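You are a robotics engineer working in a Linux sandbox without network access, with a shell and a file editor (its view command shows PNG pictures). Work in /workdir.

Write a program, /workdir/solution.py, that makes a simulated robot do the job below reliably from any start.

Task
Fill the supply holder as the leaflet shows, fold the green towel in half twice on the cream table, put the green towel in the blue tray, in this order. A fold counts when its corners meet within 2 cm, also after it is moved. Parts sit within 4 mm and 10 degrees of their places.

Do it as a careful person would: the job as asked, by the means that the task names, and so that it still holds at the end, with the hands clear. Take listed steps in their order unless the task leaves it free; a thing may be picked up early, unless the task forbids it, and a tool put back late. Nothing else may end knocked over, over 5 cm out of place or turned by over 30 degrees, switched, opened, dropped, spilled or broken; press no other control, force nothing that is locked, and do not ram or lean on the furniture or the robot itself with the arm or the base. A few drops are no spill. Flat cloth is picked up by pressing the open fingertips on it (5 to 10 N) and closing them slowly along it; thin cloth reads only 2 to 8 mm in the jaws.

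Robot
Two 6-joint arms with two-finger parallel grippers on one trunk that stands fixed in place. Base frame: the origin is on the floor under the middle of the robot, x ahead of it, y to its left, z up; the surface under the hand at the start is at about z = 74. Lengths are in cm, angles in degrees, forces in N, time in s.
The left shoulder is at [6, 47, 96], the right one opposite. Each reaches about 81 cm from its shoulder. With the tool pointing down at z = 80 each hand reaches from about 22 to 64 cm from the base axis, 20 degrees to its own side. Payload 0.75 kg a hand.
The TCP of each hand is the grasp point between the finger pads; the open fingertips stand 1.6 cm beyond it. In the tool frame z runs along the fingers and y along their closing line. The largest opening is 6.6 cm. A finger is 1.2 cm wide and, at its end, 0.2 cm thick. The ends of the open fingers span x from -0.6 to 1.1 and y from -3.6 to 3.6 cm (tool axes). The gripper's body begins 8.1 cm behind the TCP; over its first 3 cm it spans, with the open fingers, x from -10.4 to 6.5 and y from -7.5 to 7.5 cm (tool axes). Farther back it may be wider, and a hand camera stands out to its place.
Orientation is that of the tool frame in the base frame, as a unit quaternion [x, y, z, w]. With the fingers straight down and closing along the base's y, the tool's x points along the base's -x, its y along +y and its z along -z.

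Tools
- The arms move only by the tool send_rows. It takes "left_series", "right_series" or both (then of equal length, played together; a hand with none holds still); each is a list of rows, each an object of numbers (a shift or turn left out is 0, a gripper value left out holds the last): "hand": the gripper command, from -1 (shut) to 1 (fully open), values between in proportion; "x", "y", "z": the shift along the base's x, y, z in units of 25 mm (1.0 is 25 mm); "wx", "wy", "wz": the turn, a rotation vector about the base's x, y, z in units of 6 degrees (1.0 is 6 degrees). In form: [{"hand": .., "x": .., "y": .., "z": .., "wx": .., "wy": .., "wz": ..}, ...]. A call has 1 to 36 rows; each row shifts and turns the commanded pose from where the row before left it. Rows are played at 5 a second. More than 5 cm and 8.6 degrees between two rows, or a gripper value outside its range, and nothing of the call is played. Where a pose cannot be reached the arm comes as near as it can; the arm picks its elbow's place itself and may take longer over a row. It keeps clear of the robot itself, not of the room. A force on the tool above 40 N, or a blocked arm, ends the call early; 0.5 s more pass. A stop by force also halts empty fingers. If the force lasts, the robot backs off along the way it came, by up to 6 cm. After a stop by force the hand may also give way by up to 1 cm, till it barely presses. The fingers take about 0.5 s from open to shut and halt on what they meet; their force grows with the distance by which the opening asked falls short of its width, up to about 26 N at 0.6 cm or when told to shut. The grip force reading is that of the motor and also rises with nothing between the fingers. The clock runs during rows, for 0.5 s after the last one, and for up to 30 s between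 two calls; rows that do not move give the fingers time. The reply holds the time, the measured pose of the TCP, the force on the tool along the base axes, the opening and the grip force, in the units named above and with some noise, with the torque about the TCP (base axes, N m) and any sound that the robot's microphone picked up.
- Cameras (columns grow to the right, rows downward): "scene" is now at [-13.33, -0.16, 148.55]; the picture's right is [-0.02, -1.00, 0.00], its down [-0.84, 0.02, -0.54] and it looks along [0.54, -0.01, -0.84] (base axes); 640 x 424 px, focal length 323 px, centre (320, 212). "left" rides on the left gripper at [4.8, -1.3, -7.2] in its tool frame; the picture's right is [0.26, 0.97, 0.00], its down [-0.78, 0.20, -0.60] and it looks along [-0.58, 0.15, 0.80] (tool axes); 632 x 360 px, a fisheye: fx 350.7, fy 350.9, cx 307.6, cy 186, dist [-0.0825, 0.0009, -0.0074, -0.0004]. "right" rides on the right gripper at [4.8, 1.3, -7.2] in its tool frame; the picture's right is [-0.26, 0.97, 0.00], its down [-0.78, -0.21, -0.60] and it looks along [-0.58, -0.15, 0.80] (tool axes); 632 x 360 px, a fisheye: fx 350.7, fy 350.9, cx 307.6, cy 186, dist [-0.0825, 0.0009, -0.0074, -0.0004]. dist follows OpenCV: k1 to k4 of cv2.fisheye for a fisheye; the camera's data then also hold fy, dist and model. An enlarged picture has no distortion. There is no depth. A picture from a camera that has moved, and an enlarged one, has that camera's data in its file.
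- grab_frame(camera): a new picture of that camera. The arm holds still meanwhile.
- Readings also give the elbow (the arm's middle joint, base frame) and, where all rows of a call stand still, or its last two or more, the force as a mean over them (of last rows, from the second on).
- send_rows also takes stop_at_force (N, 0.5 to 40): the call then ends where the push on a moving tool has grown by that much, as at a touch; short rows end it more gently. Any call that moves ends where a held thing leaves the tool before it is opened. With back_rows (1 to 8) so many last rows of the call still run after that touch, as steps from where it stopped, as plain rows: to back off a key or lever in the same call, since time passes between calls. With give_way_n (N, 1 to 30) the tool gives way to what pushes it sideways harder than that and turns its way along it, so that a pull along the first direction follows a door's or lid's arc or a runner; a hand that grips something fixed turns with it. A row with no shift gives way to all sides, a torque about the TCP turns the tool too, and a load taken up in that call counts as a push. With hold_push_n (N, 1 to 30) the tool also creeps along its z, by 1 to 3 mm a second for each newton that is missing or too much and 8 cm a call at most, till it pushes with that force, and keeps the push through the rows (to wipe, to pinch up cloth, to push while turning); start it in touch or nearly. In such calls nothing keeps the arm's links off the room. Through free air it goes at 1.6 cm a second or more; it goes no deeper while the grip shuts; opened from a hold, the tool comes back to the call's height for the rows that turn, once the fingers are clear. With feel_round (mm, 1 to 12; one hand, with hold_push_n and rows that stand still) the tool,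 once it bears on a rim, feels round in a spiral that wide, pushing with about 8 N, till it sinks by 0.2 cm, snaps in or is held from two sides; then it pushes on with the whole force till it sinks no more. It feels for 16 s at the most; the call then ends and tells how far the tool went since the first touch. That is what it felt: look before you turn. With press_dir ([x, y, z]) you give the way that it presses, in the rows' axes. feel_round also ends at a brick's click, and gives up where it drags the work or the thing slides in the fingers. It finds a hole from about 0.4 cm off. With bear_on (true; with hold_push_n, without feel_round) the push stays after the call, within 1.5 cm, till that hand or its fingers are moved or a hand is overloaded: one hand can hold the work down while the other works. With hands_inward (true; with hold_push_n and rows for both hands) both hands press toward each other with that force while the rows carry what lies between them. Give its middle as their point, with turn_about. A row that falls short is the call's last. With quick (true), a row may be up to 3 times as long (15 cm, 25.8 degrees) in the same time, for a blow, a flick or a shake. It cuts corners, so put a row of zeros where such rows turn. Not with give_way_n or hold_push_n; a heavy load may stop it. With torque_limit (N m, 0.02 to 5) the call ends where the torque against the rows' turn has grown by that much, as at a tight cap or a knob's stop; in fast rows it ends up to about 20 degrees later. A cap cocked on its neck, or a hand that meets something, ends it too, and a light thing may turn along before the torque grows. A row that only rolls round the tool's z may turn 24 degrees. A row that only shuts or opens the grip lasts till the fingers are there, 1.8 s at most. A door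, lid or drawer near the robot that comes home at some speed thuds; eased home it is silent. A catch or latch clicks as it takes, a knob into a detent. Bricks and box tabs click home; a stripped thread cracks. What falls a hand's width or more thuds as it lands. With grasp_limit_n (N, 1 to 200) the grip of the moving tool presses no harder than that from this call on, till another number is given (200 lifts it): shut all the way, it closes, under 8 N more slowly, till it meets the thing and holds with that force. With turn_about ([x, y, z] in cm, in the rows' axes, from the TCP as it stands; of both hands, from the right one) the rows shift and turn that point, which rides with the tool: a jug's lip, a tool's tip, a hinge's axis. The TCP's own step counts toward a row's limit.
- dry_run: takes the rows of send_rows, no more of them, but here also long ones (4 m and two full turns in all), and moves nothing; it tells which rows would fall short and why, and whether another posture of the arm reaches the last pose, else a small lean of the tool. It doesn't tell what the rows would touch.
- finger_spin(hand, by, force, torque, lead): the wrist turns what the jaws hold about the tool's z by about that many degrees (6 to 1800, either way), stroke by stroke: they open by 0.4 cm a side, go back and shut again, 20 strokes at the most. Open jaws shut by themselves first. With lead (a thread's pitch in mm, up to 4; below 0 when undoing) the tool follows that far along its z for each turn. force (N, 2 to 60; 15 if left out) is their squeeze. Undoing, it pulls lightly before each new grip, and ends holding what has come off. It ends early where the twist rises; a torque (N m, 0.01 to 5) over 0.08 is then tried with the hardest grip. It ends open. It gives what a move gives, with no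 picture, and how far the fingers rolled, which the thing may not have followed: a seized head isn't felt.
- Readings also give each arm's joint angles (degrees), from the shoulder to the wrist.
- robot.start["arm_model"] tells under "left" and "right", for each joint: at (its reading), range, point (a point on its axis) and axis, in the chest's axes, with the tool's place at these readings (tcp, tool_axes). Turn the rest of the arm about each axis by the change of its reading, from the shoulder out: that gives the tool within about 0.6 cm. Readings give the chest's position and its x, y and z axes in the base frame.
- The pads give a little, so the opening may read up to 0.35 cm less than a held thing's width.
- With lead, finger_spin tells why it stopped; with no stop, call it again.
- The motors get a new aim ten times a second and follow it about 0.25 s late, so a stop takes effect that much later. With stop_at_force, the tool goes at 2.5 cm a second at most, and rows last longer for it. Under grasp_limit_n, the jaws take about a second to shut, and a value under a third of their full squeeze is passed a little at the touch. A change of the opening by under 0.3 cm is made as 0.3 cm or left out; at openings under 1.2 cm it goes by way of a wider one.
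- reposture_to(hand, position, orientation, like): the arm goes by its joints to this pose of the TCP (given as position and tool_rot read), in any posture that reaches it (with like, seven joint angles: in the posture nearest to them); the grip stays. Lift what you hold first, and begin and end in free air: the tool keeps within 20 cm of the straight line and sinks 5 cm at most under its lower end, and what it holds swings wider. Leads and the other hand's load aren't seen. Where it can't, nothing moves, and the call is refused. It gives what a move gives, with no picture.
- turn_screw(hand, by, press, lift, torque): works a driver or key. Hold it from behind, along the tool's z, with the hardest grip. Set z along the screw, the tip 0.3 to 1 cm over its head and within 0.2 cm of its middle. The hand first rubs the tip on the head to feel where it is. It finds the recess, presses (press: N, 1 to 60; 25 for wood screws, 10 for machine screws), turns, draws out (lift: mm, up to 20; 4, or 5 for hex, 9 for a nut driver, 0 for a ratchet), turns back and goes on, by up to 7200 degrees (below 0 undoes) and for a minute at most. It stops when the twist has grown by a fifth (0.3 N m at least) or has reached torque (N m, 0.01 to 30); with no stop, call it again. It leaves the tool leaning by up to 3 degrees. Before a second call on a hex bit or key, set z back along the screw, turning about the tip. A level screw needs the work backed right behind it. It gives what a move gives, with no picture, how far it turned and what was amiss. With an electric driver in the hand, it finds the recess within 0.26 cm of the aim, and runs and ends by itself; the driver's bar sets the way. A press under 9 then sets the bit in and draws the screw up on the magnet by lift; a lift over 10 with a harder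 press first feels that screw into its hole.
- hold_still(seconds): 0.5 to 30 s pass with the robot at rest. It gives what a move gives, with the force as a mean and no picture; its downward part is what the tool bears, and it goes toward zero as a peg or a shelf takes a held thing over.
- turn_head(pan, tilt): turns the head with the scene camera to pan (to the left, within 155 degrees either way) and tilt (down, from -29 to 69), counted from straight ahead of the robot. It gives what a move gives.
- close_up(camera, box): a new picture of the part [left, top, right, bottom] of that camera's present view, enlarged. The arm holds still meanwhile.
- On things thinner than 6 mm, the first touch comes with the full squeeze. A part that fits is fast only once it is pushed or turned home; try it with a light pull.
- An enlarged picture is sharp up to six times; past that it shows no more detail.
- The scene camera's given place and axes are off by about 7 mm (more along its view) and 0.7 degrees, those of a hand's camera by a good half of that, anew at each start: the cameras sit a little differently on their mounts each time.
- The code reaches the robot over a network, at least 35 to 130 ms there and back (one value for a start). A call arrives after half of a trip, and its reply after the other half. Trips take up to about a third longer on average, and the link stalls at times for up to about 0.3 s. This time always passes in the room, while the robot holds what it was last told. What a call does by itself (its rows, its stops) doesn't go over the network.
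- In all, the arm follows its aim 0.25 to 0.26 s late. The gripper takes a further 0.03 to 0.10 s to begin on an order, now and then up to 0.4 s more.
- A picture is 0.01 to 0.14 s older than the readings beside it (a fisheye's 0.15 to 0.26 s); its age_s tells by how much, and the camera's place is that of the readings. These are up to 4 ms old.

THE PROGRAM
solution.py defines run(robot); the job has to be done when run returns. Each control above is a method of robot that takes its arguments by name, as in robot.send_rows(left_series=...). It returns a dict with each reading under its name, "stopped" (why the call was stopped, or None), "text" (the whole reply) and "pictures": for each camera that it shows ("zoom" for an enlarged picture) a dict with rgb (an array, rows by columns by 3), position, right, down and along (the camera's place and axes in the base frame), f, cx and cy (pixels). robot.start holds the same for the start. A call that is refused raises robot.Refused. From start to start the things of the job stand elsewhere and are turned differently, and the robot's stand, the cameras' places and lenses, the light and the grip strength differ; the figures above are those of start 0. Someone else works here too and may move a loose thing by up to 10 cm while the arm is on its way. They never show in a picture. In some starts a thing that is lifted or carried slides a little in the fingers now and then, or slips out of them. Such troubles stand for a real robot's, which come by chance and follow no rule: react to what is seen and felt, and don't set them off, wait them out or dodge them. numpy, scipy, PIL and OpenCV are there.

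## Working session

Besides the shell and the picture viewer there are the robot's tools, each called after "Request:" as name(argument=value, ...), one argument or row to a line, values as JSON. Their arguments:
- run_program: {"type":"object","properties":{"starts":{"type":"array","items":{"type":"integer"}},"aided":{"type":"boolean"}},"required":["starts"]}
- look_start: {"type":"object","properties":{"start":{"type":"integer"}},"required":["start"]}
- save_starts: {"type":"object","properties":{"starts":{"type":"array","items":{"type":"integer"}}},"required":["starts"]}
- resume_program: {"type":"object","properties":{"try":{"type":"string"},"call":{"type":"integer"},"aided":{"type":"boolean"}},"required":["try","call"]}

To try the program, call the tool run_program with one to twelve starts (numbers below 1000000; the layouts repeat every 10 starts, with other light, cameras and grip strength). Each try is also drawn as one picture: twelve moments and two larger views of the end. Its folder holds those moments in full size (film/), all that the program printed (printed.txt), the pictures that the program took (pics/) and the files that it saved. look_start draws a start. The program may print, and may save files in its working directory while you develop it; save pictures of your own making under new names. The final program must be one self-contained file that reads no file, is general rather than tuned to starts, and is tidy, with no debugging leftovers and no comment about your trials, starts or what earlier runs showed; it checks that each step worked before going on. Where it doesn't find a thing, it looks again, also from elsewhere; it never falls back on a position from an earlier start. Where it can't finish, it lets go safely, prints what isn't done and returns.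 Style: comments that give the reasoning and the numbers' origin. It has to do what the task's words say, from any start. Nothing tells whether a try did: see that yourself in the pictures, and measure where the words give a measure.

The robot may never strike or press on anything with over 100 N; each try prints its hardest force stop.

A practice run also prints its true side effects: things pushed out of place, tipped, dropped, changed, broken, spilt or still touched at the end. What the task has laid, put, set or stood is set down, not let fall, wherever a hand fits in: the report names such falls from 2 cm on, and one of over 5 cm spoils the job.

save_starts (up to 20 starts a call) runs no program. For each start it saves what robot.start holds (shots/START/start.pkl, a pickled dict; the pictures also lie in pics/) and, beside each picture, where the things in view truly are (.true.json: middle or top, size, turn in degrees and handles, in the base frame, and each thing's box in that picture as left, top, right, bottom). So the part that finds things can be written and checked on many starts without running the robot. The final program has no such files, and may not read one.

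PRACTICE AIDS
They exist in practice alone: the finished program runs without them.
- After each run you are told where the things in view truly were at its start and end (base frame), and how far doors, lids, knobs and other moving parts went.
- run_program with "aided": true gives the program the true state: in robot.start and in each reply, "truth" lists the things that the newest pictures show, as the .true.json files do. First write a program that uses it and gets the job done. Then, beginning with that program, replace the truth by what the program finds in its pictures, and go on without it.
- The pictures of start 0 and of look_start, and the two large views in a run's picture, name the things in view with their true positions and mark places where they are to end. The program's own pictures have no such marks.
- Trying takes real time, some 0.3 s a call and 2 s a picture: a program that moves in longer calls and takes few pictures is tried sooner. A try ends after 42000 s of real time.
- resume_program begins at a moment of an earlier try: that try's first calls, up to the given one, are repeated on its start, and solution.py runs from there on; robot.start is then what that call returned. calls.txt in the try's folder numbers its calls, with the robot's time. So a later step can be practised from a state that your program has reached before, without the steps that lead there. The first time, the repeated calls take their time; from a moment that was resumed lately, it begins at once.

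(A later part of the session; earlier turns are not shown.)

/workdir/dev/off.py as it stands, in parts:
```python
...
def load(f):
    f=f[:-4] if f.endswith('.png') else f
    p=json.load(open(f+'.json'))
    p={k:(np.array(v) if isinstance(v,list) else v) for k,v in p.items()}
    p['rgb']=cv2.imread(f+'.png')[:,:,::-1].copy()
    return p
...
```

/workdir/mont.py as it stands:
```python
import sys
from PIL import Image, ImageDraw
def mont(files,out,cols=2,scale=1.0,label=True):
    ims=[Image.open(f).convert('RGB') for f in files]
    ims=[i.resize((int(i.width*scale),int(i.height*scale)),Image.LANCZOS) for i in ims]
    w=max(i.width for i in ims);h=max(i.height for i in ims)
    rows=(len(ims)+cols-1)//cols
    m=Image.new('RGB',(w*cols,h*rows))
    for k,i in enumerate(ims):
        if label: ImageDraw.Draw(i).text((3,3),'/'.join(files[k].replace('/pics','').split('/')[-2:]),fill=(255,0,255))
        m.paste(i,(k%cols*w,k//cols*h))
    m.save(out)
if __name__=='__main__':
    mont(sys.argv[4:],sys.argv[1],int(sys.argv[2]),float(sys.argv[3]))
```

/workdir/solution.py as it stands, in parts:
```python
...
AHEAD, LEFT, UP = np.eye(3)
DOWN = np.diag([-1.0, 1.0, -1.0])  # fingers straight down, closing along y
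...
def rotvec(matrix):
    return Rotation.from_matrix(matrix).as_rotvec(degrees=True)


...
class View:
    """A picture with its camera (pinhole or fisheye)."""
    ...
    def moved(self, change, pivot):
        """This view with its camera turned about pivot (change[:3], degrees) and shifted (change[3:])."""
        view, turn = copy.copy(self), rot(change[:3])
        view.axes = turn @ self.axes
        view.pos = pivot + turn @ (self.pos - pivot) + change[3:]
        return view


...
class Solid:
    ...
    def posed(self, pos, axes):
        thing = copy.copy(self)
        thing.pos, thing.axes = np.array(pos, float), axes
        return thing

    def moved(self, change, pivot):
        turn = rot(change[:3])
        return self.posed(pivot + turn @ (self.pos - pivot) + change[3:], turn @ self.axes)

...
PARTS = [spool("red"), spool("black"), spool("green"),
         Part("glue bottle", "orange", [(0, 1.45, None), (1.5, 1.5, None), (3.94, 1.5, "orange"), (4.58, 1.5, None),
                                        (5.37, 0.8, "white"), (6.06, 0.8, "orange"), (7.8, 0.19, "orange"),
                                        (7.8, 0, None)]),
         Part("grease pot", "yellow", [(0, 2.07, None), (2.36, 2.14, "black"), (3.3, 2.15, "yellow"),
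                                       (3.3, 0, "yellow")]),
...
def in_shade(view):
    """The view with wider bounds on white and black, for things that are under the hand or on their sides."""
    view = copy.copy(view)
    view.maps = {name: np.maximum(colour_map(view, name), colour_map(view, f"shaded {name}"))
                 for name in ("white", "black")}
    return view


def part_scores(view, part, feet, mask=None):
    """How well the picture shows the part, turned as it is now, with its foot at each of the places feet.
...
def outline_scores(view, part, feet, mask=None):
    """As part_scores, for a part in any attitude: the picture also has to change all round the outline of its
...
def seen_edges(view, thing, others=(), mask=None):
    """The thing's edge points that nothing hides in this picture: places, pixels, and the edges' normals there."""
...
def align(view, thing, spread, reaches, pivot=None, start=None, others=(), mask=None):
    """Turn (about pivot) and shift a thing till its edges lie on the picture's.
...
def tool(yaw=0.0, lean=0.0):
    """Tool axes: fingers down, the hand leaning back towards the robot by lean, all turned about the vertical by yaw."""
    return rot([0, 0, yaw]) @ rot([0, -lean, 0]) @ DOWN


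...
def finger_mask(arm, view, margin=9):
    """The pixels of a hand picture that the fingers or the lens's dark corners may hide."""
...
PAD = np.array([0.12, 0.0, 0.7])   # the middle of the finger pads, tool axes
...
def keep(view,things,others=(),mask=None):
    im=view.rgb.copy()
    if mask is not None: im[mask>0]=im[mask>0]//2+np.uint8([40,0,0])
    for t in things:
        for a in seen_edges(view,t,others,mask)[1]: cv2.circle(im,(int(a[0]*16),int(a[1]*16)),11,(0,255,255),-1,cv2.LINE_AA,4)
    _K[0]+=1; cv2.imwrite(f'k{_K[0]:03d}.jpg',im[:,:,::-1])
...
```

```bash
cd /workdir && grep -n "CHECK" runs/100_start517/log.txt | tail -6; grep -h -B1 -A0 "^\[[0-9]*\] ==" runs/100_start5*/log.txt | grep foot | cut -c1-100 | head -70; grep -n "def tfoot" -A8 dev/devlib.py
```

```text
268:[365] CHECK red spool [ 0.08  0.04 -0.  ] (array([68.3, 43.2,  0. ]), 0)
269:[365] CHECK black spool [ 0.1  -0.04 -0.  ] (array([68.3, 36. ,  0. ]), 0)
270:[365] CHECK green spool [-0.04  0.07  0.  ] (array([68.1, 28.9,  0. ]), 0)
271:[365] CHECK glue bottle [ 0.06 -0.05  0.  ] (array([61.9, 43.1,  0. ]), 0)
272:[365] CHECK grease pot [ 0.08 -0.02  0.  ] (array([62.  , 28.8 , -0.05]), 0)
273:[365] CHECK fuse jar [-0.13  0.04 -0.  ] (array([61.8, 36.1,  0. ]), 0)
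[122]  foot [-0.11 -0.01  0.09] true (array([58.1, 43.2,  0. ]), 0)
[160]  foot [ 0.07 -0.04  0.06] true (array([58.3, 35.9,  0. ]), 1)
[193]  foot [ 0.1  -0.03  0.04] true (array([58.3, 28.8,  0. ]), 0)
[220]  foot [ 0.12 -0.03  0.12] true (array([52.1, 43.1,  0. ]), 0)
[247]  foot [ 0.09  0.01 -0.01] true (array([52.1 , 28.8 ,  0.05]), 0)
[120]  foot [0.08 0.04 0.02] true (array([68.3, 43.2,  0. ]), 0)
[158]  foot [-0.04  0.    0.14] true (array([68.2, 36. ,  0.1]), 1)
[280]  foot [0.01 0.01 0.12] true (array([68.1, 28.8,  0.1]), 2)
[306]  foot [ 0.06 -0.03  0.07] true (array([62. , 43.2,  0. ]), 0)
[333]  foot [ 0.17  0.02 -0.07] true (array([62.1 , 28.8 ,  0.05]), 1)
[118]  foot [0.04 0.03 0.07] true (array([58.3, 43.2,  0. ]), 0)
[148]  foot [0.08 0.01 0.06] true (array([58.3, 36. ,  0. ]), 0)
[180]  foot [-0.01 -0.12  0.08] true (array([58.3, 28.7,  0. ]), 1)
[205]  foot [ 0.12 -0.03  0.09] true (array([52.1, 43.1,  0. ]), 0)
[236]  foot [ 0.18 -0.01  0.1 ] true (array([51.8 , 28.8 ,  0.65]), 17)
[378]  foot [ 0.04 -0.01 -0.05] true (array([52.  , 28.8 ,  0.05]), 0)
[118]  foot [ 0.06 -0.01  0.07] true (array([58.3, 43.2,  0. ]), 0)
[150]  foot [0.06 0.05 0.04] true (array([58.3, 36. ,  0. ]), 0)
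[184]  foot [0.04 0.   0.05] true (array([58.3, 28.8,  0. ]), 1)
[210]  foot [0.11 0.01 0.08] true (array([52. , 43.2,  0. ]), 0)
[239]  foot [ 0.09  0.   -0.04] true (array([52.  , 28.8 ,  0.05]), 0)
[123]  foot [0.07 0.01 0.07] true (array([58.3, 43.2,  0. ]), 0)
[158]  foot [0.07 0.01 0.08] true (array([58.3, 36. ,  0. ]), 1)
[192]  foot [ 0.08 -0.05  0.05] true (array([58.3, 28.8,  0. ]), 1)
[218]  foot [0.11 0.   0.09] true (array([52. , 43.1,  0. ]), 0)
[246]  foot [ 0.02 -0.06 -0.07] true (array([51.9 , 28.8 ,  0.05]), 1)
[115]  foot [0.05 0.05 0.07] true (array([68.3, 43.2,  0. ]), 0)
[147]  foot [-0.12  0.09  0.06] true (array([68.1, 36. ,  0. ]), 0)
[183]  foot [ 0.07 -0.04  0.29] true (array([68.1, 28.7,  0.3]), 1)
[208]  foot [0.07 0.02 0.13] true (array([62. , 43.2,  0. ]), 0)
[240]  foot [0.13 0.02 0.13] true (array([62.  , 28.7 ,  0.25]), 0)
[120]  foot [0.06 0.01 0.08] true (array([58.3, 43.2,  0. ]), 0)
[153]  foot [0.05 0.06 0.07] true (array([58.3, 36.1,  0. ]), 1)
[187]  foot [-0.1  -0.01  0.05] true (array([58.1, 28.8,  0. ]), 1)
[212]  foot [ 0.07 -0.    0.11] true (array([52. , 43.2,  0. ]), 0)
[239]  foot [-0.08 -0.02 -0.01] true (array([51.9 , 28.8 ,  0.05]), 1)
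[115]  foot [ 0.06 -0.01  0.08] true (array([58.3, 43.2,  0. ]), 0)
[146]  foot [ 0.08 -0.    0.06] true (array([58.3, 36. ,  0. ]), 0)
[180]  foot [ 0.04 -0.03  0.06] true (array([58.3, 28.8,  0. ]), 1)
[207]  foot [0.09 0.04 0.12] true (array([52. , 43.2,  0. ]), 0)
[233]  foot [-0.11  0.06 -0.02] true (array([51.8 , 28.8 ,  0.05]), 1)
[117]  foot [0.07 0.02 0.09] true (array([53.3, 43.2,  0. ]), 0)
[148]  foot [ 0.01 -0.04  0.05] true (array([53.2, 35.9,  0. ]), 0)
[181]  foot [-0.05 -0.01  0.06] true (array([53.2, 28.8,  0. ]), 0)
[206]  foot [0.1  0.02 0.12] true (array([47.1, 43.2,  0. ]), 0)
[232]  foot [ 0.03 -0.   -0.04] true (array([47.  , 28.8 ,  0.05]), 0)
[126]  foot [-0.01 -0.01  0.1 ] true (array([58.2, 43.2,  0. ]), 0)
[160]  foot [-0.03  0.02  0.06] true (array([58.2, 36. ,  0. ]), 0)
[197]  foot [0.   0.04 0.02] true (array([58.2, 28.8,  0. ]), 0)
[222]  foot [0.09 0.08 0.15] true (array([52.1, 43.2,  0. ]), 1)
[248]  foot [ 0.11  0.05 -0.01] true (array([52.  , 28.8 ,  0.05]), 0)
[121]  foot [ 0.02 -0.03  0.05] true (array([58.3, 43.2,  0. ]), 1)
[157]  foot [ 0.1  -0.02  0.11] true (array([58.3, 35.9,  0. ]), 1)
[189]  foot [ 0.03 -0.07  0.05] true (array([58.3, 28.7,  0. ]), 0)
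[214]  foot [ 0.09 -0.1   0.12] true (array([52. , 43.1,  0. ]), 0)
[239]  foot [ 0.01 -0.06 -0.05] true (array([52.  , 28.8 ,  0.05]), 1)
29:def tfoot(rig,part):
30-    t=next((t for t in rig.state.get('truth',[]) if all(w in t['name'] for w in part.name.split())),None)
31-    return t and (np.array(t['centre'])-[0,0,part.height/2+74.8],t['tilt'])
32-
33-def cs(rig,shot=None):
34-    if shot is not None: rig.zoom(shot+block([-17,-22,0],[17,22,5]))
35-    t=truth(rig,'green towel')
36-    if not t: return 'no truth'
37-    c=np.array(t['own_corners']);return f"{(c[0]).round(1).tolist()}+{(c[1:]-c[0]).round(1).tolist()} max {norm(c[:,None]-c[None]).max():.1f} top {t['top_z']}"
```

```bash
cd /workdir && grep -A8 "^\[418\]  held 0 0" runs/093_start408/log.txt | cut -c1-130; echo; grep -B6 -A14 "^\[348\]  held 0 0" runs/095_start415/log.txt | cut -c1-130; echo;  grep -B3 -A8 "^\[237\]  held 0 0" runs/100_start514/log.txt | cut -c1-130; echo; grep -B5 -A32 "^\[221\]  held 0 0" runs/100_start518/log.txt | cut -c1-130
```

```text
[418]  held 0 0 [ 0.4  -1.85 -0.   -0.07  0.11  0.26] 0.34
[418]  held 0 0.6 [ 0.72 -0.99 -0.    0.06  0.17 -0.06] 0.23
[418]  held 0 1.2 [ 0.19 -0.14 -0.    0.05  0.15  0.08] 0.26
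[418]  held -12 0 [-0.99 -2.66 -0.   -0.03  0.04  0.09] 0.57
[418]  thing Holder [-0.01 -0.11  0.02 -0.01  0.02 -0.02] 0.86 251
[418]  foot [ 0.66 -0.06  0.79] true (array([52.2 , 28.7 ,  0.75]), 14)
[418]  RETRY
[422]  held 0 0 [ 0.13 -0.63 -0.   -0.01 -0.04 -0.01] 0.75
[423]  thing Holder [ 0.09 -0.02  0.24 -0.08  0.06 -0.11] 0.95 152
[423]  foot [-0.2   0.29  1.56] true (array([51.8 , 29.  ,  1.65]), 1)

[331] TRUE [] set()
[337]  travel 6.8 [ 0.06  0.22 -0.02] None
[338]  seen [ 0.08 -0.07 -0.07]
[340]  at [ 0.07  0.05 -0.08]
[342]  grip 4.15 [-0.13  0.05  0.04]
[346]  travel 7.4 [ 0.12  0.38 -0.7 ] None
[348]  held 0 0 [ 0.47 -1.54  0.   -0.01  0.04 -0.01] 0.42
[348]  held 0 0.6 [-0.2  -2.92  0.   -0.03  0.05  0.53] 0.39
[348]  held 0 1.2 [ 2.59 -2.17  0.    0.01  0.04  0.14] 0.33
[348]  held -12 0 [ 0.45  0.15  0.    0.   -0.01 -0.21] 0.73
[348]  thing Holder [ 0.01 -0.02  0.   -0.03 -0.04  0.01] 0.63 214
[348]  foot [0.71 0.38 2.  ] true (array([52.  , 29.2 ,  2.25]), 0)
[353]  held 0 0 [-0.26 -0.13  0.   -0.02  0.01 -0.02] 0.68
[353]  thing Holder [-0.01  0.02  0.09 -0.06  0.02 -0.08] 0.92 149
[353]  foot [-0.1  -0.29  2.15] true (array([51.7 , 28.5 ,  2.55]), 12)
[353]    step [-0.1  -0.29  2.15] 0.6 0.0 [-4.0, 0.9, 0.6]
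[354]    step [ 0.15 -0.1   1.64] 0.3 0.0 [-0.3, 0.3, 0.7]
[356]    step [-0.02  0.14  1.26] 0.3 0 [-2.0, 0.9, 0.7]
[357]    step [-0.19  0.08  0.81] 0.6 0 [-6.5, 1.8, 0.2]
[358]    step [ 0.07 -0.02  0.41] 0.4 0.2 [-5.6, 1.3, 3.5]
[360]    step [ 0.21 -0.07  0.36] 0.05 0.55 [-3.4, 1.5, 5.0]
[362]  held 0 0 [-0.35 -0.4  -0.   -0.01 -0.01 -0.07] 0.7

[229]  at [0.03 0.06 0.05]
[232]  grip 4.06 [-0.1   0.08 -0.14]
[235]  travel 7.2 [-0.03 -0.06 -0.73] None
[237]  held 0 0 [-0.97 -0.33  0.    0.1   0.05  0.18] 0.5
[237]  held 0 0.6 [-0.65 -0.73  0.    0.06  0.05  0.05] 0.38
[237]  held 0 1.2 [-1.23  1.37  0.    0.17  0.09  0.23] 0.3
[237]  held -12 0 [ 1.71 -4.51  0.    0.2   0.07 -0.07] 0.58
[237]  thing Holder [-0.04  0.01 -0.02 -0.02  0.02  0.01] 0.78 261
[237]  foot [ 0.09 -0.06  2.3 ] true (array([52.1 , 28.7 ,  2.35]), 0)
[237]    step [ 0.09 -0.06  2.3 ] 0.75 0.0 [-6.3, 2.2, -0.1]
[239]    step [0.06 0.   1.65] 0.3 0.0 [-2.3, 0.1, 0.5]
[240]    step [ 0.11 -0.01  1.45] 0.3 0.0 [-0.3, -0.1, 0.6]
[241]    step [-0.12  0.01  0.93] 0.3 0 [-1.4, 0.5, 1.0]

[210]  travel 12.3 [-0.01 -0.15  0.3 ] None
[212]  seen [ 0.01  0.03 -0.02]
[213]  at [ 0.06 -0.04 -0.  ]
[215]  grip 4.19 [-0.14  0.   -0.17]
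[219]  travel 13.7 [0.44 0.13 0.02] None
[221]  held 0 0 [-0.76 -0.47 -0.    0.05  0.04  0.16] 0.54
[221]  held 0 0.6 [-0.04 -0.91 -0.    0.01  0.05  0.08] 0.35
[221]  held 0 1.2 [-0.64  0.91  0.    0.14  0.09  0.18] 0.33
[221]  held -12 0 [ 0.66 -3.84  0.    0.13  0.05 -0.11] 0.67
[222]  thing Holder [-0.05 -0.03  0.01  0.01  0.02 -0.  ] 0.7 287
[222]  foot [1.34 0.26 2.84] true (array([52.4 , 29.  ,  3.05]), 1)
[226]  held 0 0 [ 0.1  -0.21 -0.    0.   -0.01 -0.07] 0.67
[226]  thing Holder [ 0.1  -0.01  0.12 -0.09  0.06 -0.1 ] 0.88 141
[226]  foot [-0.12  0.11  1.91] true (array([51.6 , 28.8 ,  2.35]), 16)
[226]    step [-0.12  0.11  1.91] 0.36 0.0 [-4.8, 1.7, 0.3]
[227]    step [ 0.03 -0.01  1.59] 0.3 0.0 [-2.4, 0.4, 0.5]
[228]    step [-0.02 -0.02  1.28] 0.3 0 [-5.9, 1.7, 0.5]
[229]    step [ 0.21 -0.04  0.93] 0.3 0 [2.0, -1.1, 0.9]
[230]    step [-0.1   0.06  0.68] 0.55 0.05 [-4.0, 1.3, 0.6]
[231]    step [ 0.06 -0.07  0.33] 0.36 0.24 [-1.7, 0.5, 1.0]
[232]    step [ 0.19 -0.04  0.17] 0.15 0.45 [-0.1, 0.6, 4.3]
[234]    step [ 0.17 -0.01  0.13] 0.04 0.56 [-0.2, 1.8, 3.4]
[236]  held 0 0 [-0.08 -0.09 -0.    0.02 -0.02 -0.04] 0.62
[236]  thing Holder [ 0.06 -0.09  0.06 -0.03  0.01 -0.05] 0.81 158
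[236]  foot [ 0.18 -0.01  0.1 ] true (array([51.8 , 28.8 ,  0.65]), 17)
[239] == fuse jar
[242]  travel 7.5 [ 0.33 -0.26  1.62] None
[244]  seen [ 0.19 -0.05 -0.09]
[246]  at [ 0.01 -0.06  0.02]
[248]  grip 3.38 [-0.08  0.1  -0.11]
[252]  travel 7.2 [ 0.06  0.4  -0.64] None
[254]  held 0 0 [ 0.58 -0.16 -0.    0.07  0.01  0.15] 0.7
[254]  thing Holder [ 0.11  0.02  0.07  0.01 -0.05  0.01] 0.86 138
[254]  foot [0.14 0.46 2.37] true (array([52.1, 36.4,  2.4]), 0)
[254]    step [0.14 0.46 2.37] 0.82 0.0 [-3.0, 1.4, 1.2]
[255]    step [0.03 0.01 1.65] 0.3 0.0 [1.3, 0.7, 1.6]
[256]    step [-0.03  0.03  1.18] 0.3 0 [1.0, -0.2, 0.8]
[257]    step [0.02 0.08 0.96] 0.3 0.08 [0.7, 0.1, 1.8]
[258]    step [-0.08 -0.01  0.61] 0.57 0.03 [1.8, 0.5, 0.6]
```

```bash
cd /workdir && cat dev/t_fall.py | head -40; ls keep/ | head -60; ls keep/100_start518 keep/095_start415 keep/093_start408 | head -30; cat keep/100_start518/pics/143_left.json; grep mount keep/100_start518/log.txt keep/095_start415/log.txt keep/093_start408/log.txt keep/100_start514/log.txt
```

```text
import json,sys,os,time,numpy as np,cv2
from PIL import Image
os.makedirs('/tmp/mock',exist_ok=True); src=open('/workdir/solution.py').read(); os.chdir('/tmp/mock'); os.system('rm -f k*.jpg')
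G={'__name__':'sol'}; exec(compile(src,'solution.py','exec'),G); globals().update({k:v for k,v in G.items() if not k.startswith('__')}); G['log']=print
def load(p):
    d=json.load(open(f'/workdir/runs/{p}.json')); d['rgb']=np.array(Image.open(f'/workdir/runs/{p}.png').convert('RGB')); return View(d)
if __name__=='__main__':
  for p,k in (('091_start423/pics/147_zoom',1),('091_start421/pics/104_zoom',0),('091_start423/pics/135_left',1),('091_start421/pics/091_left',0),('091_start421/pics/094_left',0),('091_start423/pics/147_zoom',3),('091_start423/pics/147_zoom',4),('091_start423/pics/147_zoom',5),('091_start423/pics/147_zoom',2),('091_start423/pics/031_left',0),('091_start421/pics/104_zoom',1),('091_start421/pics/104_zoom',5)):
    v=load(p); t=time.time(); pl=Plan([26,20],[66,60],0.6,TABLE+2.3).points.reshape(-1,3)
    mask=((v.rgb.max(2)<70)&('left' in p)).astype(np.uint8); mask=cv2.morphologyEx(mask,cv2.MORPH_OPEN,disc(22)); mask=cv2.dilate(mask,disc(12))
    if '031' in p:
        c=v.on_plane(np.array([320,100.]),TABLE+2); pl=c+np.array(list(itertools.product(np.arange(-2.1,2.2,.7),repeat=3)))
    f=locate_fallen(v,PARTS[k],pl,mask=mask if 'left' in p else None,depth=0.2 if 'zoom' in p else .6); print(p,k,time.time()-t); keep(v,[f] if f else [])
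093_start402
093_start404
093_start405
093_start406
093_start408
093_start409
093_start410
093_start413
094_start403
094_start404
094_start405
094_start406
094_start411
094_start412
094_start414
094_start415
094_start417
094_start418
095_start404
095_start412
095_start415
095_start417
095_start418
095_start419
096_start440
096_start441
096_start442
096_start443
096_start444
096_start445
096_start446
096_start447
096_start448
096_start449
100_start447
100_start514
100_start517
100_start518
100_start519
100_start523
100_start527
100_start528
100_start531
100_start536
100_start539
100_start550
keep/093_start408:
calls.txt
pics
printed.txt

keep/095_start415:
calls.txt
pics
printed.txt

keep/100_start518:
calls.txt
pics
printed.txt
{"position": [47.55, 27.24, 88.14], "right": [-0.273, 0.962, -0.0021], "down": [0.7565, 0.2161, 0.6173], "along": [0.5942, 0.1669, -0.7868], "f": 350.7, "cx": 307.6, "cy": 186.0, "fy": 350.9, "dist": [-0.0825, 0.0009, -0.0074, -0.0004], "model": "fisheye", "age_s": 0.181}grep: keep/100_start518/log.txt: No such file or directory
grep: keep/095_start415/log.txt: No such file or directory
grep: keep/093_start408/log.txt: No such file or directory
grep: keep/100_start514/log.txt: No such file or directory
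```

Request:
save_starts(
  starts=[408,415,402,409],
)

```text
shots/408: start.pkl, pics/000_scene.true.json, pics/000_right.true.json, pics/000_left.true.json
shots/415: start.pkl, pics/000_scene.true.json, pics/000_right.true.json, pics/000_left.true.json
shots/402: start.pkl, pics/000_scene.true.json, pics/000_right.true.json, pics/000_left.true.json
shots/409: start.pkl, pics/000_scene.true.json, pics/000_right.true.json, pics/000_left.true.json
```

```bash
cd /workdir && for r in 100_start518 100_start514 095_start415 093_start408; do echo $r; grep "mount left" runs/$r/log.txt | tail -1; ls keep/$r/pics | grep left.png | tr '\n' ' '; echo; grep -n "mount left\|sight left\| seen\| held 0 0 \|==\|  true\|thing Holder" runs/$r/log.txt | awk '{print $2,$3}' | tr '\n' ';' | cut -c1-1500; echo; done
```

```text
100_start518
[78] mount left 2 [-0.45  0.32  0.24]
000_left.png 017_left.png 020_left.png 022_left.png 027_left.png 031_left.png 038_left.png 052_left.png 058_left.png 066_left.png 080_left.png 086_left.png 093_left.png 107_left.png 113_left.png 121_left.png 130_left.png 136_left.png 143_left.png 146_left.png 156_left.png 162_left.png 169_left.png 177_left.png 189_left.png 193_left.png 204_left.png 223_left.png 228_left.png 238_left.png 251_left.png 257_left.png 266_left.png 297_left.png 
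mount left;mount left;sight left;thing Holder;== red;seen [;held 0;thing Holder;held 0;thing Holder;== black;seen [;held 0;thing Holder;held 0;thing Holder;== green;seen [;held 0;thing Holder;held 0;thing Holder;== glue;seen [;held 0;thing Holder;held 0;thing Holder;== grease;seen [;held 0;thing Holder;held 0;thing Holder;held 0;thing Holder;== fuse;seen [;held 0;thing Holder;held 0;thing Holder;== red;== black;== green;== glue;== grease;true {'centre':;true {'centre':;true {'centre':;true {'centre':;true {'centre':;true {'centre':;seen [;held 0;thing Holder;held 0;thing Holder;== fuse;sight left;seen [;

100_start514
[73] mount left 2 [-0.28  0.41  0.47]
000_left.png 017_left.png 020_left.png 022_left.png 027_left.png 031_left.png 038_left.png 053_left.png 059_left.png 066_left.png 084_left.png 090_left.png 098_left.png 113_left.png 119_left.png 126_left.png 135_left.png 141_left.png 148_left.png 157_left.png 163_left.png 170_left.png 177_left.png 209_left.png 
mount left;mount left;sight left;thing Holder;== red;seen [-0.01;held 0;thing Holder;held 0;thing Holder;== black;seen [;held 0;thing Holder;held 0;thing Holder;== green;seen [-0.09;held 0;thing Holder;held 0;thing Holder;== glue;seen [-0.06;held 0;thing Holder;held 0;thing Holder;== grease;seen [;held 0;thing Holder;held 0;thing Holder;== fuse;seen [;held 0;thing Holder;held 0;thing Holder;sight left;seen [;

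095_start415
[55] mount left 2 [-1.07  0.41  0.8 ]
000_left.png 017_left.png 020_left.png 022_left.png 027_left.png 031_left.png 038_left.png 042_left.png 056_left.png 062_left.png 085_left.png 090_left.png 102_left.png 115_left.png 122_left.png 135_left.png 141_left.png 149_left.png 161_left.png 166_left.png 173_left.png 183_left.png 188_left.png 209_left.png 215_left.png 218_left.png 226_left.png 231_left.png 251_left.png 256_left.png 266_left.png 279_left.png 286_left.png 294_left.png 306_left.png 
mount left;mount left;sight left;thing Holder;== red;seen [-0.01;held 0;thing Holder;held 0;thing Holder;held 0;thing Holder;== black;seen [;true {'centre':;true {'centre':;true {'centre':;seen [;held 0;thing Holder;held 0;thing Holder;== green;seen [;held 0;thing Holder;held 0;thing Holder;== glue;seen [;held 0;thing Holder;held 0;thing Holder;== grease;seen [;seen [;held 0;thing Holder;held 0;thing Holder;held 0;thing Holder;== fuse;seen [;true {'centre':;true {'centre':;true {'centre':;seen [;held 0;thing Holder;held 0;thing Holder;== red;== black;== green;== glue;== grease;true {'centre':;== fuse;

093_start408
[40] mount left 2 [ 0.21 -0.04 -0.36]
000_left.png 017_left.png 020_left.png 022_left.png 027_left.png 031_left.png 038_left.png 054_left.png 060_left.png 068_left.png 082_left.png 088_left.png 096_left.png 115_left.png 120_left.png 133_left.png 146_left.png 153_left.png 165_left.png 170_left.png 192_left.png 210_left.png 221_left.png 225_left.png 241_left.png 263_left.png 268_left.png 283_left.png 295_left.png 302_left.png 311_left.png 316_left.png 322_left.png 336_left.png 339_left.png 348_left.png 353_left.png 372_left.png 380_left.png 387_left.png 
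mount left;mount left;sight left;thing Holder;== red;seen [-0.02;held 0;thing Holder;held 0;thing Holder;== black;seen [;held 0;thing Holder;held 0;thing Holder;== green;seen [-0.05;held 0;thing Holder;true {'centre':;true {'centre':;true {'centre':;seen [;held 0;thing Holder;held 0;thing Holder;== glue;seen [;true {'centre':;true {'centre':;true {'centre':;true {'centre':;true {'centre':;true {'centre':;true {'centre':;true {'centre':;seen [-0.04;held 0;thing Holder;held 0;thing Holder;== grease;seen [-0.08;held 0;thing Holder;held 0;thing Holder;held 0;thing Holder;held 0;thing Holder;== fuse;seen [;seen [;held 0;thing Holder;held 0;thing Holder;
```

```bash
cd /workdir && cat > dev/t_held.py <<'E'
import json,sys,os,pickle,numpy as np,cv2,itertools
from PIL import Image
os.makedirs('/tmp/mock',exist_ok=True); src=open('/workdir/solution.py').read(); os.chdir('/tmp/mock'); os.system('rm -f k*.jpg')
G={'__name__':'sol'}; exec(compile(src,'solution.py','exec'),G); globals().update({k:v for k,v in G.items() if not k.startswith('__')}); G['log']=print
def handview(run,n,mount):
    d=json.load(open(f'/workdir/keep/{run}/pics/{n:03d}_left.json')); d['rgb']=np.array(Image.open(f'/workdir/keep/{run}/pics/{n:03d}_left.png').convert('RGB')); v=View(d)
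    s=pickle.load(open(f"/workdir/shots/{run.split('start')[1]}/start.pkl",'rb')); v0=View(s['pictures']['left'])
    R0=Rotation.from_quat(s['left_tool_rot']).as_matrix(); p=R0.T@(v0.pos-s['left_position']); A=R0.T@v0.axes
    v.tool=v.axes@A.T; v.tcp=v.pos-v.tool@p; v.pos=v.pos+v.tool@np.array(mount); return v
class A: pass
if __name__=='__main__':
  for run,n,mount,k,w,lean in (('100_start518',143,[-.45,.32,.24],4,4.19,0),('100_start514',148,[-.28,.41,.47],4,4.06,0),('095_start415',215,[-1.07,.41,.8],4,4.15,0),('093_start408',336,[.21,-.04,-.36],4,4.15,0),('093_start408',322,[.21,-.04,-.36],4,4.15,0),('100_start518',146,[-.45,.32,.24],4,4.19,0)):
    v=handview(run,n,mount); arm=A(); arm.width=w; print(run,n,rotvec(v.tool@DOWN.T).round(1))
    pivot=v.tcp+v.tool@PAD; part=PARTS[k].posed(pivot-2.7*UP,np.eye(3)); mask=finger_mask(arm,v,5); sh=in_shade(v)
    for swing,sunk in itertools.product((0,-12,12),(0,0.6)):
        guess=part.moved(np.r_[swing*v.tool[:,1],-sunk*UP],pivot)
        change,share=align(v,guess,[3,3,0,.3,.3,.3],(20,14,9,6,4,3,2),pivot,mask=mask); f=guess.moved(change,pivot)
        print('  ',swing,sunk,change.round(2),round(share,2),'tilt',round(f.tilt),len(seen_edges(v,f,(),mask)[0]),'col',part_scores(sh,f,f.pos[None],mask).round(2),outline_scores(sh,f,f.pos[None],mask).round(2))
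        if sunk==0 and swing<=0: keep(v,[f],[],mask)
E
python3 dev/t_held.py && python3 mont.py /tmp/m.png 2 1 /tmp/mock/k00[1-8].jpg
```

```text
100_start518 143 [ 0.3 -1.5  1. ]
   0 0 [-0.08 -1.73  0.    0.1   0.04  0.19] 0.66 tilt 2 88 col [0.87] [0.71]
   0 0.6 [ 0.5  -2.59  0.    0.08  0.03  0.12] 0.38 tilt 3 97 col [0.84] [0.36]
   -12 0 [-2.33 -0.04 -0.    0.12 -0.03 -0.02] 0.37 tilt 12 82 col [0.82] [0.71]
   -12 0.6 [-2.75 -2.2  -0.    0.18 -0.01  0.46] 0.36 tilt 14 81 col [0.82] [0.7]
   12 0 [-1.13  0.23  0.    0.03 -0.07  0.13] 0.16 tilt 12 88 col [0.54] [0.34]
   12 0.6 [-1.38 -0.01  0.   -0.21 -0.1  -0.03] 0.3 tilt 12 104 col [0.17] [0.04]
100_start514 148 [-0.4 -0.4  1.4]
   0 0 [-0.02 -0.61  0.    0.16  0.04  0.21] 0.58 tilt 1 85 col [0.76] [0.61]
   0 0.6 [-0.55 -0.99  0.    0.14  0.02  0.08] 0.42 tilt 1 95 col [0.53] [0.18]
   -12 0 [ 1.75 -4.78  0.    0.25  0.04 -0.03] 0.55 tilt 17 80 col [0.73] [0.58]
   -12 0.6 [ 2.46 -5.16  0.    0.3   0.01  0.31] 0.67 tilt 17 55 col [0.73] [0.62]
   12 0 [-1.27 -2.64  0.    0.19  0.03 -0.08] 0.31 tilt 9 86 col [0.53] [0.29]
   12 0.6 [-1.26 -2.32  0.    0.2   0.06 -0.09] 0.34 tilt 10 94 col [0.28] [0.1]
095_start415 215 [-3.5  0.2  1.6]
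   0 0 [-0.62 -4.13  0.    0.04  0.01 -0.1 ] 0.38 tilt 4 96 col [0.82] [0.69]
   0 0.6 [ 2.56 -7.95  0.   -0.02 -0.01  0.36] 0.55 tilt 8 90 col [0.82] [0.69]
   -12 0 [-1.15  0.85 -0.    0.07 -0.   -0.21] 0.81 tilt 11 57 col [0.82] [0.71]
   -12 0.6 [-0.46  0.14 -0.    0.09  0.01  0.33] 0.75 tilt 12 53 col [0.82] [0.71]
   12 0 [ 0.09 -3.45  0.   -0.    0.02  0.1 ] 0.34 tilt 9 93 col [0.79] [0.67]
   12 0.6 [-1.36 -1.19  0.    0.09  0.04  0.05] 0.25 tilt 11 98 col [0.3] [0.13]
093_start408 336 [-0.1 -0.4  1.3]
   0 0 [ 1.01  1.   -0.   -0.12  0.11  0.25] 0.43 tilt 1 92 col [0.87] [0.72]
   0 0.6 [ 1.07 -2.38 -0.   -0.11  0.1   0.05] 0.3 tilt 3 102 col [0.43] [0.18]
   -12 0 [ 2.46 -3.64  0.   -0.06  0.1   0.04] 0.55 tilt 16 89 col [0.83] [0.71]
   -12 0.6 [ 2.72 -3.78  0.   -0.05  0.09  0.47] 0.6 tilt 16 90 col [0.83] [0.72]
   12 0 [-0.41 -1.12  0.    0.02  0.03 -0.11] 0.17 tilt 11 90 col [0.23] [0.11]
   12 0.6 [-2.19 -1.65  0.    0.05  0.19 -0.01] 0.16 tilt 11 99 col [0.16] [0.06]
093_start408 322 [-0.1 -0.5  1.2]
   0 0 [-0.72 -0.46 -0.   -0.04  0.03  0.08] 0.64 tilt 1 89 col [0.93] [0.77]
   0 0.6 [-0.18 -2.62 -0.   -0.07  0.01  0.02] 0.35 tilt 3 97 col [0.87] [0.39]
   -12 0 [ 1.73 -4.43  0.    0.04  0.04 -0.12] 0.42 tilt 17 89 col [0.84] [0.72]
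   -12 0.6 [ 0.99 -6.24  0.    0.11  0.01  0.17] 0.54 tilt 18 86 col [0.84] [0.72]
   12 0 [ 0.84 -6.16 -0.   -0.07  0.02  0.12] 0.43 tilt 6 89 col [0.93] [0.78]
   12 0.6 [-0.59 -0.92  0.    0.06  0.11  0.07] 0.26 tilt 11 96 col [0.25] [0.1]
100_start518 146 [-0.7 14.8  1.6]
   0 0 [ 0.02 -1.24 -0.    0.18  0.04 -0.12] 0.55 tilt 1 59 col [0.84] [0.72]
   0 0.6 [ 0.11 -1.4  -0.    0.18  0.02  0.27] 0.52 tilt 1 58 col [0.84] [0.72]
   -12 0 [ 0.21  0.18  0.    0.24  0.06 -0.02] 0.49 tilt 12 35 col [0.84] [0.7]
   -12 0.6 [ 0.19 -0.03  0.    0.24  0.09  0.07] 0.43 tilt 12 37 col [0.84] [0.72]
   12 0 [-0.8   2.12  0.    0.16  0.05  0.13] 0.64 tilt 14 88 col [0.56] [0.47]
   12 0.6 [ 0.32 -2.51  0.    0.17  0.09  0.48] 0.24 tilt 9 97 col [0.83] [0.69]
```

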